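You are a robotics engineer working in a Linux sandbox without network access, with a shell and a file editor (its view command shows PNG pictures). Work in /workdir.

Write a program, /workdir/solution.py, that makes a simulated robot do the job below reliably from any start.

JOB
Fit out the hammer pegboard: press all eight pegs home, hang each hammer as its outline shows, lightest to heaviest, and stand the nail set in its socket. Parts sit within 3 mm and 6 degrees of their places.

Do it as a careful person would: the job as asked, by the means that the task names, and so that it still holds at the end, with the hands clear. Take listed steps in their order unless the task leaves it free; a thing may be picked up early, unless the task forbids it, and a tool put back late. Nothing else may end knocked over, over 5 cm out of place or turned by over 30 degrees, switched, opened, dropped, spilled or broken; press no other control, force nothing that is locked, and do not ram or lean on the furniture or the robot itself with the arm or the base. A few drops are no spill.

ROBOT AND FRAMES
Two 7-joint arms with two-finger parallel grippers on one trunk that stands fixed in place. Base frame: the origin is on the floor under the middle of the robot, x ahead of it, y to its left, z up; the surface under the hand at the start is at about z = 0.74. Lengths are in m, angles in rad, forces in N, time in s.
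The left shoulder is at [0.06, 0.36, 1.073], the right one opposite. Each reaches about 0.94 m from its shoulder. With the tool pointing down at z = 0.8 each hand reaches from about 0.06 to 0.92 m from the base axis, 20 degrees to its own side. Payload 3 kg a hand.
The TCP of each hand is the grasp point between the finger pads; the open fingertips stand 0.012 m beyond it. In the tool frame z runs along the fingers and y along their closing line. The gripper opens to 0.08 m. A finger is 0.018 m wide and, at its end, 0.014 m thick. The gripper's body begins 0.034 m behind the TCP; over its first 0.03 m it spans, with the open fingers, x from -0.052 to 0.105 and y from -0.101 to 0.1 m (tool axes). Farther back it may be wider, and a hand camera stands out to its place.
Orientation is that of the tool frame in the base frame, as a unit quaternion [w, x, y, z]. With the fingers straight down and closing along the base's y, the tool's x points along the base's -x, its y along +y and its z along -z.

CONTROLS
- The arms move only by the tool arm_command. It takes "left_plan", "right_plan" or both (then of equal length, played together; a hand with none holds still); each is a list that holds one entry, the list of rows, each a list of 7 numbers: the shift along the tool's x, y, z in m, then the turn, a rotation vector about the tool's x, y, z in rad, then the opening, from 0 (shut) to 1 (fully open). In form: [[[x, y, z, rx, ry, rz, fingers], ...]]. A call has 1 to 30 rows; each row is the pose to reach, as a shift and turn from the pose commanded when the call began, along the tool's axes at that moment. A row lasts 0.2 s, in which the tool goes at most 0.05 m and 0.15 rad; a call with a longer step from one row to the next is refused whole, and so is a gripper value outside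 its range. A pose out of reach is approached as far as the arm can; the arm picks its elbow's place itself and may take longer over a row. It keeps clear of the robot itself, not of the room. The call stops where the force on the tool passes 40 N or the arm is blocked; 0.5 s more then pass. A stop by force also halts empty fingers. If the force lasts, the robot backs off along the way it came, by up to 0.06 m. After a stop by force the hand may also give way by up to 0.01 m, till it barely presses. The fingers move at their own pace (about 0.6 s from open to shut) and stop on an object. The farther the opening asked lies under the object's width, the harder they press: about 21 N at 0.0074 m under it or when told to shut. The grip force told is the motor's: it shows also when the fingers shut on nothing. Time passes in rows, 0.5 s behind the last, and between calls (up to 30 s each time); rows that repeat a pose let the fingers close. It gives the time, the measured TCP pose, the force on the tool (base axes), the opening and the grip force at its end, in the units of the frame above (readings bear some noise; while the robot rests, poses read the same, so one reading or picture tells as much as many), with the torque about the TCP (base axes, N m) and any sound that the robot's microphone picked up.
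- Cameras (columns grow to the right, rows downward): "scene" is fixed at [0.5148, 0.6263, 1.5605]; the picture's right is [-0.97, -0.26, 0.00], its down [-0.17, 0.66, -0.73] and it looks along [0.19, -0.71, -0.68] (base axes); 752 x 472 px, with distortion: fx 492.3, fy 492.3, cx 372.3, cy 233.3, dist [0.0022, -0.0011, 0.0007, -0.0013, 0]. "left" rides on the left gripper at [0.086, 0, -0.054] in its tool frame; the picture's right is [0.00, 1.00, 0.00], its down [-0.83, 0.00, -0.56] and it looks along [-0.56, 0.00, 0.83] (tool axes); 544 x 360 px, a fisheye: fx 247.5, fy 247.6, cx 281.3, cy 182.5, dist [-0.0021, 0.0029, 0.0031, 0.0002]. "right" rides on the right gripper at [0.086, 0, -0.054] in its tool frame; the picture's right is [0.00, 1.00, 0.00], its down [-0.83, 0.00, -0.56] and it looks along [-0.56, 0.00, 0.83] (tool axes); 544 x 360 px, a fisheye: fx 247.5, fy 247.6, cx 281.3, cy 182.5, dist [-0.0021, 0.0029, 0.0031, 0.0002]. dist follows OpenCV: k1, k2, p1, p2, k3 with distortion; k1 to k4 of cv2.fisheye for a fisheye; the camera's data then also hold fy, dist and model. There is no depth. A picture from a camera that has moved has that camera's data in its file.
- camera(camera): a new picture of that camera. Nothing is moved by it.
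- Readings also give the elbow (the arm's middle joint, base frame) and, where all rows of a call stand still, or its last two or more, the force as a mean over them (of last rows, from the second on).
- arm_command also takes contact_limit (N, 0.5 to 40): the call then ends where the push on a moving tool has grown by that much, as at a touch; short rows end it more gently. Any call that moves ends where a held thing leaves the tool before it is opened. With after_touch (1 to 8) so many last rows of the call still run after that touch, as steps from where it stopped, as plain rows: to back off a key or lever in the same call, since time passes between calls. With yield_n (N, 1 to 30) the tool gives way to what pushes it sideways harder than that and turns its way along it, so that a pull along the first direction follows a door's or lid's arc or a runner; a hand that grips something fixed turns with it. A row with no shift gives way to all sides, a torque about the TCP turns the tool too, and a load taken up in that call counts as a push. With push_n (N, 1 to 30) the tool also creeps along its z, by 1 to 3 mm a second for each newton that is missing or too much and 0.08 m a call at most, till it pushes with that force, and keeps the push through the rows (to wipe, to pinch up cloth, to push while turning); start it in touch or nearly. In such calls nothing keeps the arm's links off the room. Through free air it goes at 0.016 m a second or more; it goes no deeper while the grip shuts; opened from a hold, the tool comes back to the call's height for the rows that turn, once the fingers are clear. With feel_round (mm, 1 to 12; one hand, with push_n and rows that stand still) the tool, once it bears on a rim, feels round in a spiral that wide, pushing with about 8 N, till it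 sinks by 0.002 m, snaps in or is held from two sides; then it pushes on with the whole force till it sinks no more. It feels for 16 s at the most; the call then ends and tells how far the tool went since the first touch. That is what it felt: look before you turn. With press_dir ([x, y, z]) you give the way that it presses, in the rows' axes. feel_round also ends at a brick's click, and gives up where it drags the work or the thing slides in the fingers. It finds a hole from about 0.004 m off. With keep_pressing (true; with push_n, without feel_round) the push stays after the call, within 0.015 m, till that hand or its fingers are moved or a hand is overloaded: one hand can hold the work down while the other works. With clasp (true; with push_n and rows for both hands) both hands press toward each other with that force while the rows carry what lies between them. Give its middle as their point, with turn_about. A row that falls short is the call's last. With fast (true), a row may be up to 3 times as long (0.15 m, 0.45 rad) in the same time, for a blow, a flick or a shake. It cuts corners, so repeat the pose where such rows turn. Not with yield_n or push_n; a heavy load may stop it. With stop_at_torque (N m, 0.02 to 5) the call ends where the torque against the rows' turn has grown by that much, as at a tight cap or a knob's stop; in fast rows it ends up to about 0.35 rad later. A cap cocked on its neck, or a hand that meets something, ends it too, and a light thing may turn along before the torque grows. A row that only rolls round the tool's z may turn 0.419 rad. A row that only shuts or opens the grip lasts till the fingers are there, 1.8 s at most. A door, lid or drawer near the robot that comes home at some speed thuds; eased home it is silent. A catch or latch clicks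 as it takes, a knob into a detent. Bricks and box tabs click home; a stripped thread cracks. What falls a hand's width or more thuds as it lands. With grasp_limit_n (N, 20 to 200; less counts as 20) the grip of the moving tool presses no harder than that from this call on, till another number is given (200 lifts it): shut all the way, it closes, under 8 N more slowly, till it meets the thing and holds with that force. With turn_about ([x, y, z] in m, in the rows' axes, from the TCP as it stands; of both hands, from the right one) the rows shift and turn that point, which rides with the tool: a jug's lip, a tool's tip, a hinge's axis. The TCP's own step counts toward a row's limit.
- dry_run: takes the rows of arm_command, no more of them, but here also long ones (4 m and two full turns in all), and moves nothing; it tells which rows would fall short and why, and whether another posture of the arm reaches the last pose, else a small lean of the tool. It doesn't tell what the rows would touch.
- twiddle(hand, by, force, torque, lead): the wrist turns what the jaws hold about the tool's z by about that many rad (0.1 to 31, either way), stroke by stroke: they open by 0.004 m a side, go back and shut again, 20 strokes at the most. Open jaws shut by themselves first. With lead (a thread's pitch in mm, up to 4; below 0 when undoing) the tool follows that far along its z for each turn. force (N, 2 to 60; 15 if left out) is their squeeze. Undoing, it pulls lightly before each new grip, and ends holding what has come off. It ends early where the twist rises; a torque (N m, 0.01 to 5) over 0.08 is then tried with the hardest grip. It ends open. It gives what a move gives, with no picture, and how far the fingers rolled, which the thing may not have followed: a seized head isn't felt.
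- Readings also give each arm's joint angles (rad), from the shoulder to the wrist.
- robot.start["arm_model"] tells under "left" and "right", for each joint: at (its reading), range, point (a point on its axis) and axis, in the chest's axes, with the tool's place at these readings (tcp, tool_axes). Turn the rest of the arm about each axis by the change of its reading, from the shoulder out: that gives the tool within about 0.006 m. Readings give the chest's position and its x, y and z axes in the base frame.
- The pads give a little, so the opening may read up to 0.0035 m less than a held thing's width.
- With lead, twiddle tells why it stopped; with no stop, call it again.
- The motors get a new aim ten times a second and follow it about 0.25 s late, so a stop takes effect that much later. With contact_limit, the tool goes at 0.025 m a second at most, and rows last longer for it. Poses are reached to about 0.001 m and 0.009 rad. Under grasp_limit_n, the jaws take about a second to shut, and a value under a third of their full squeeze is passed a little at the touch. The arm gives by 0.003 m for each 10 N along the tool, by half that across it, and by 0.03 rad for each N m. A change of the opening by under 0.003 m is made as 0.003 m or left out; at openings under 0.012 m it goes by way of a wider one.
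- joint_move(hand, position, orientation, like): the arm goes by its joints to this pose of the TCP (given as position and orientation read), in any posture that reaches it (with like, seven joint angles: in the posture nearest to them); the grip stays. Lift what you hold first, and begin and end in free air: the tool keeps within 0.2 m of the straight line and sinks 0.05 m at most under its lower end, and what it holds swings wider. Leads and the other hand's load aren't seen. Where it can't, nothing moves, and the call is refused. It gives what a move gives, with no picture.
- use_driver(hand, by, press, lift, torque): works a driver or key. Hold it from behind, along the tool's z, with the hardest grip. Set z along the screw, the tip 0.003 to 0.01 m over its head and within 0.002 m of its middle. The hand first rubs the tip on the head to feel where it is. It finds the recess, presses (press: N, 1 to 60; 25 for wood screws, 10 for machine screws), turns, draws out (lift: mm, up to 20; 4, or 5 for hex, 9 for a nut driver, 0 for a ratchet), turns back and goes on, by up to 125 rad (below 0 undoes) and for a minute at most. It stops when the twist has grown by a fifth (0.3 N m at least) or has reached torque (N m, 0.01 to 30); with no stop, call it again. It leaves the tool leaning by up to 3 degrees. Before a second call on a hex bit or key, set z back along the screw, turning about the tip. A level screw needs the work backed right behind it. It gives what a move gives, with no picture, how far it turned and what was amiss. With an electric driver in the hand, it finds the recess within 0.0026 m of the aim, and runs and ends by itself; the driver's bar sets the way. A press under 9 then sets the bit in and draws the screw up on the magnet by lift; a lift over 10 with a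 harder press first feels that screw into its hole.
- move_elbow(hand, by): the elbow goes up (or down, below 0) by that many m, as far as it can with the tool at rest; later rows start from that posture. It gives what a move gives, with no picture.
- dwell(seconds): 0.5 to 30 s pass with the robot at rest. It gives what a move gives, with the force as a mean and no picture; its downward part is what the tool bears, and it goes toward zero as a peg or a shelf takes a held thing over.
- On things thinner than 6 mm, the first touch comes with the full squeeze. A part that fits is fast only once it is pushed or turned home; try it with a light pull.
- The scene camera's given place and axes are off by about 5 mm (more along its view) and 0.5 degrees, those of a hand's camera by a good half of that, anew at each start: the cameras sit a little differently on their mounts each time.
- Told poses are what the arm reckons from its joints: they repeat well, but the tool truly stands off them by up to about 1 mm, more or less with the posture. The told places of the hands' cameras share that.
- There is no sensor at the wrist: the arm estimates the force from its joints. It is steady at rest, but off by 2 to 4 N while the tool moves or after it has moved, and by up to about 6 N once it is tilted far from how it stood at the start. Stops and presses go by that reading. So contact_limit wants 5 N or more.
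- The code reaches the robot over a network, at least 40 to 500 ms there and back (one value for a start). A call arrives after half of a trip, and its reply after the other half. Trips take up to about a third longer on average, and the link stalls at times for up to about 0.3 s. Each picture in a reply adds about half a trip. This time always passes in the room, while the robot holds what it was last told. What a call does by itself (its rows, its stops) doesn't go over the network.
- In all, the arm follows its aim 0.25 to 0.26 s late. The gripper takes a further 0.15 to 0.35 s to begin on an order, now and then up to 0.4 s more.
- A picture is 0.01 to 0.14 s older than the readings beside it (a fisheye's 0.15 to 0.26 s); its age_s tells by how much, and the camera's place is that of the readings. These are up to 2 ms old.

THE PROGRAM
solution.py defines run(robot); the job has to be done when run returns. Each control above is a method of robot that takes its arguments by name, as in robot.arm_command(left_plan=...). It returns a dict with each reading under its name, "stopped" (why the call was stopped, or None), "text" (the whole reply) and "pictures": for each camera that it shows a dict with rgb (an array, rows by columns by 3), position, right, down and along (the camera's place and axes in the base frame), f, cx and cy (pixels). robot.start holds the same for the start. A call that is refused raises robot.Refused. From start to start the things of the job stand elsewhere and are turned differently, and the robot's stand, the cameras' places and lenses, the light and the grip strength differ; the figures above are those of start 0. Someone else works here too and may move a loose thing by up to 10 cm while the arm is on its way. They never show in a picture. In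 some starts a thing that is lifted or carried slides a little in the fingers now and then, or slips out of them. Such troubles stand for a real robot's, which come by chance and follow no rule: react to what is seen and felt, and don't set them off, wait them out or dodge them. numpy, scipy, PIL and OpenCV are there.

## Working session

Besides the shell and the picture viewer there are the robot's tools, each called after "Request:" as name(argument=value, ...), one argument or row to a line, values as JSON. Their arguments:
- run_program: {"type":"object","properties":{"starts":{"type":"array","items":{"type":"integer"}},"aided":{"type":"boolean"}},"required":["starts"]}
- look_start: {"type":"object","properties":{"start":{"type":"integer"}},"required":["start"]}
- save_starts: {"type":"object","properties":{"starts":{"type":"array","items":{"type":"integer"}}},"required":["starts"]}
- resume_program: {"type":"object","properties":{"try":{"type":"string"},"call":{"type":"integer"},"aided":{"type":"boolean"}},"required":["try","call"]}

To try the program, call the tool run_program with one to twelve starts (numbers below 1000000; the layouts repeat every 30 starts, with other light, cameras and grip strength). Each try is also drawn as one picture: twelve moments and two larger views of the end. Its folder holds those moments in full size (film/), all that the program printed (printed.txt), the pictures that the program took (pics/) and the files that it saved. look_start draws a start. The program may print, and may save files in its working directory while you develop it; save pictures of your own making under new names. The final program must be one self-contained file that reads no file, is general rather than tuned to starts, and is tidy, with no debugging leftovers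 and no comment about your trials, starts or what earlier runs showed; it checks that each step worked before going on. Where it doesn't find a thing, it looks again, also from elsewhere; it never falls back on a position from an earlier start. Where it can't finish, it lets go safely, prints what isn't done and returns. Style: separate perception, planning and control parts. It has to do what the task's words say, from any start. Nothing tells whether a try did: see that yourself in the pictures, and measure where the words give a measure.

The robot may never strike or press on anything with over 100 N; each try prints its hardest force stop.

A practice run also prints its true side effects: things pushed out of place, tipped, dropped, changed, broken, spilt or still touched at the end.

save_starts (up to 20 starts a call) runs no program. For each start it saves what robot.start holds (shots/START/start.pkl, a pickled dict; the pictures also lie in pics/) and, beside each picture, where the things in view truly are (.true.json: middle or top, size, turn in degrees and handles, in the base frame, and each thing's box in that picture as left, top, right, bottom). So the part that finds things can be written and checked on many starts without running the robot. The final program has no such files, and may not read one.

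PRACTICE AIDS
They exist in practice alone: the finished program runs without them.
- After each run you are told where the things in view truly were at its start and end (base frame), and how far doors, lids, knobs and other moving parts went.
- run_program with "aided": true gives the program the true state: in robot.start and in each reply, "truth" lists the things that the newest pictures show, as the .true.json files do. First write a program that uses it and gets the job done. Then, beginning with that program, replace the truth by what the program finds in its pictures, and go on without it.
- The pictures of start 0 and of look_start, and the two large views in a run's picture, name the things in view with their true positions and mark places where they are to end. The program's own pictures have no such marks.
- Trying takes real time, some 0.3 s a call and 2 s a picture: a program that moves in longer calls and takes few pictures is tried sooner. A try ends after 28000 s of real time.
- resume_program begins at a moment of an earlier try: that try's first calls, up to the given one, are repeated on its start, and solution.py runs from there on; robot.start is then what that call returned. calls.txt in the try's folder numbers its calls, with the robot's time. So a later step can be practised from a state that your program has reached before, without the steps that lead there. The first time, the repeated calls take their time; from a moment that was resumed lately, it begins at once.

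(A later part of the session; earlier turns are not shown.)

View /workdir/view/a.png

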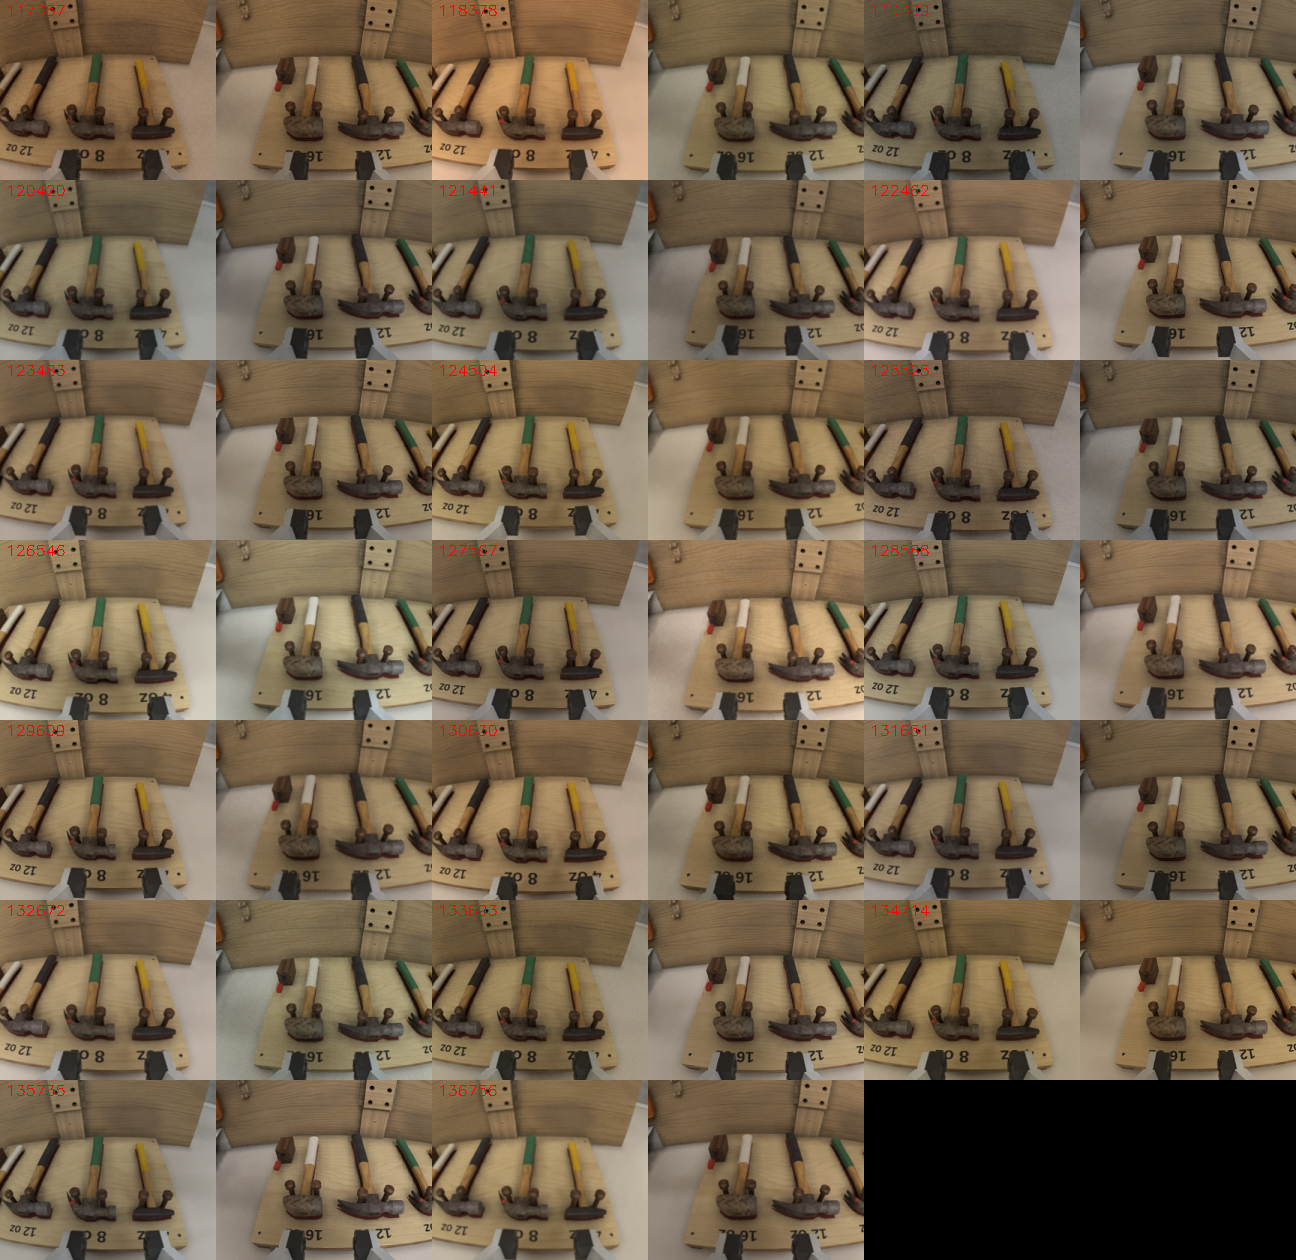

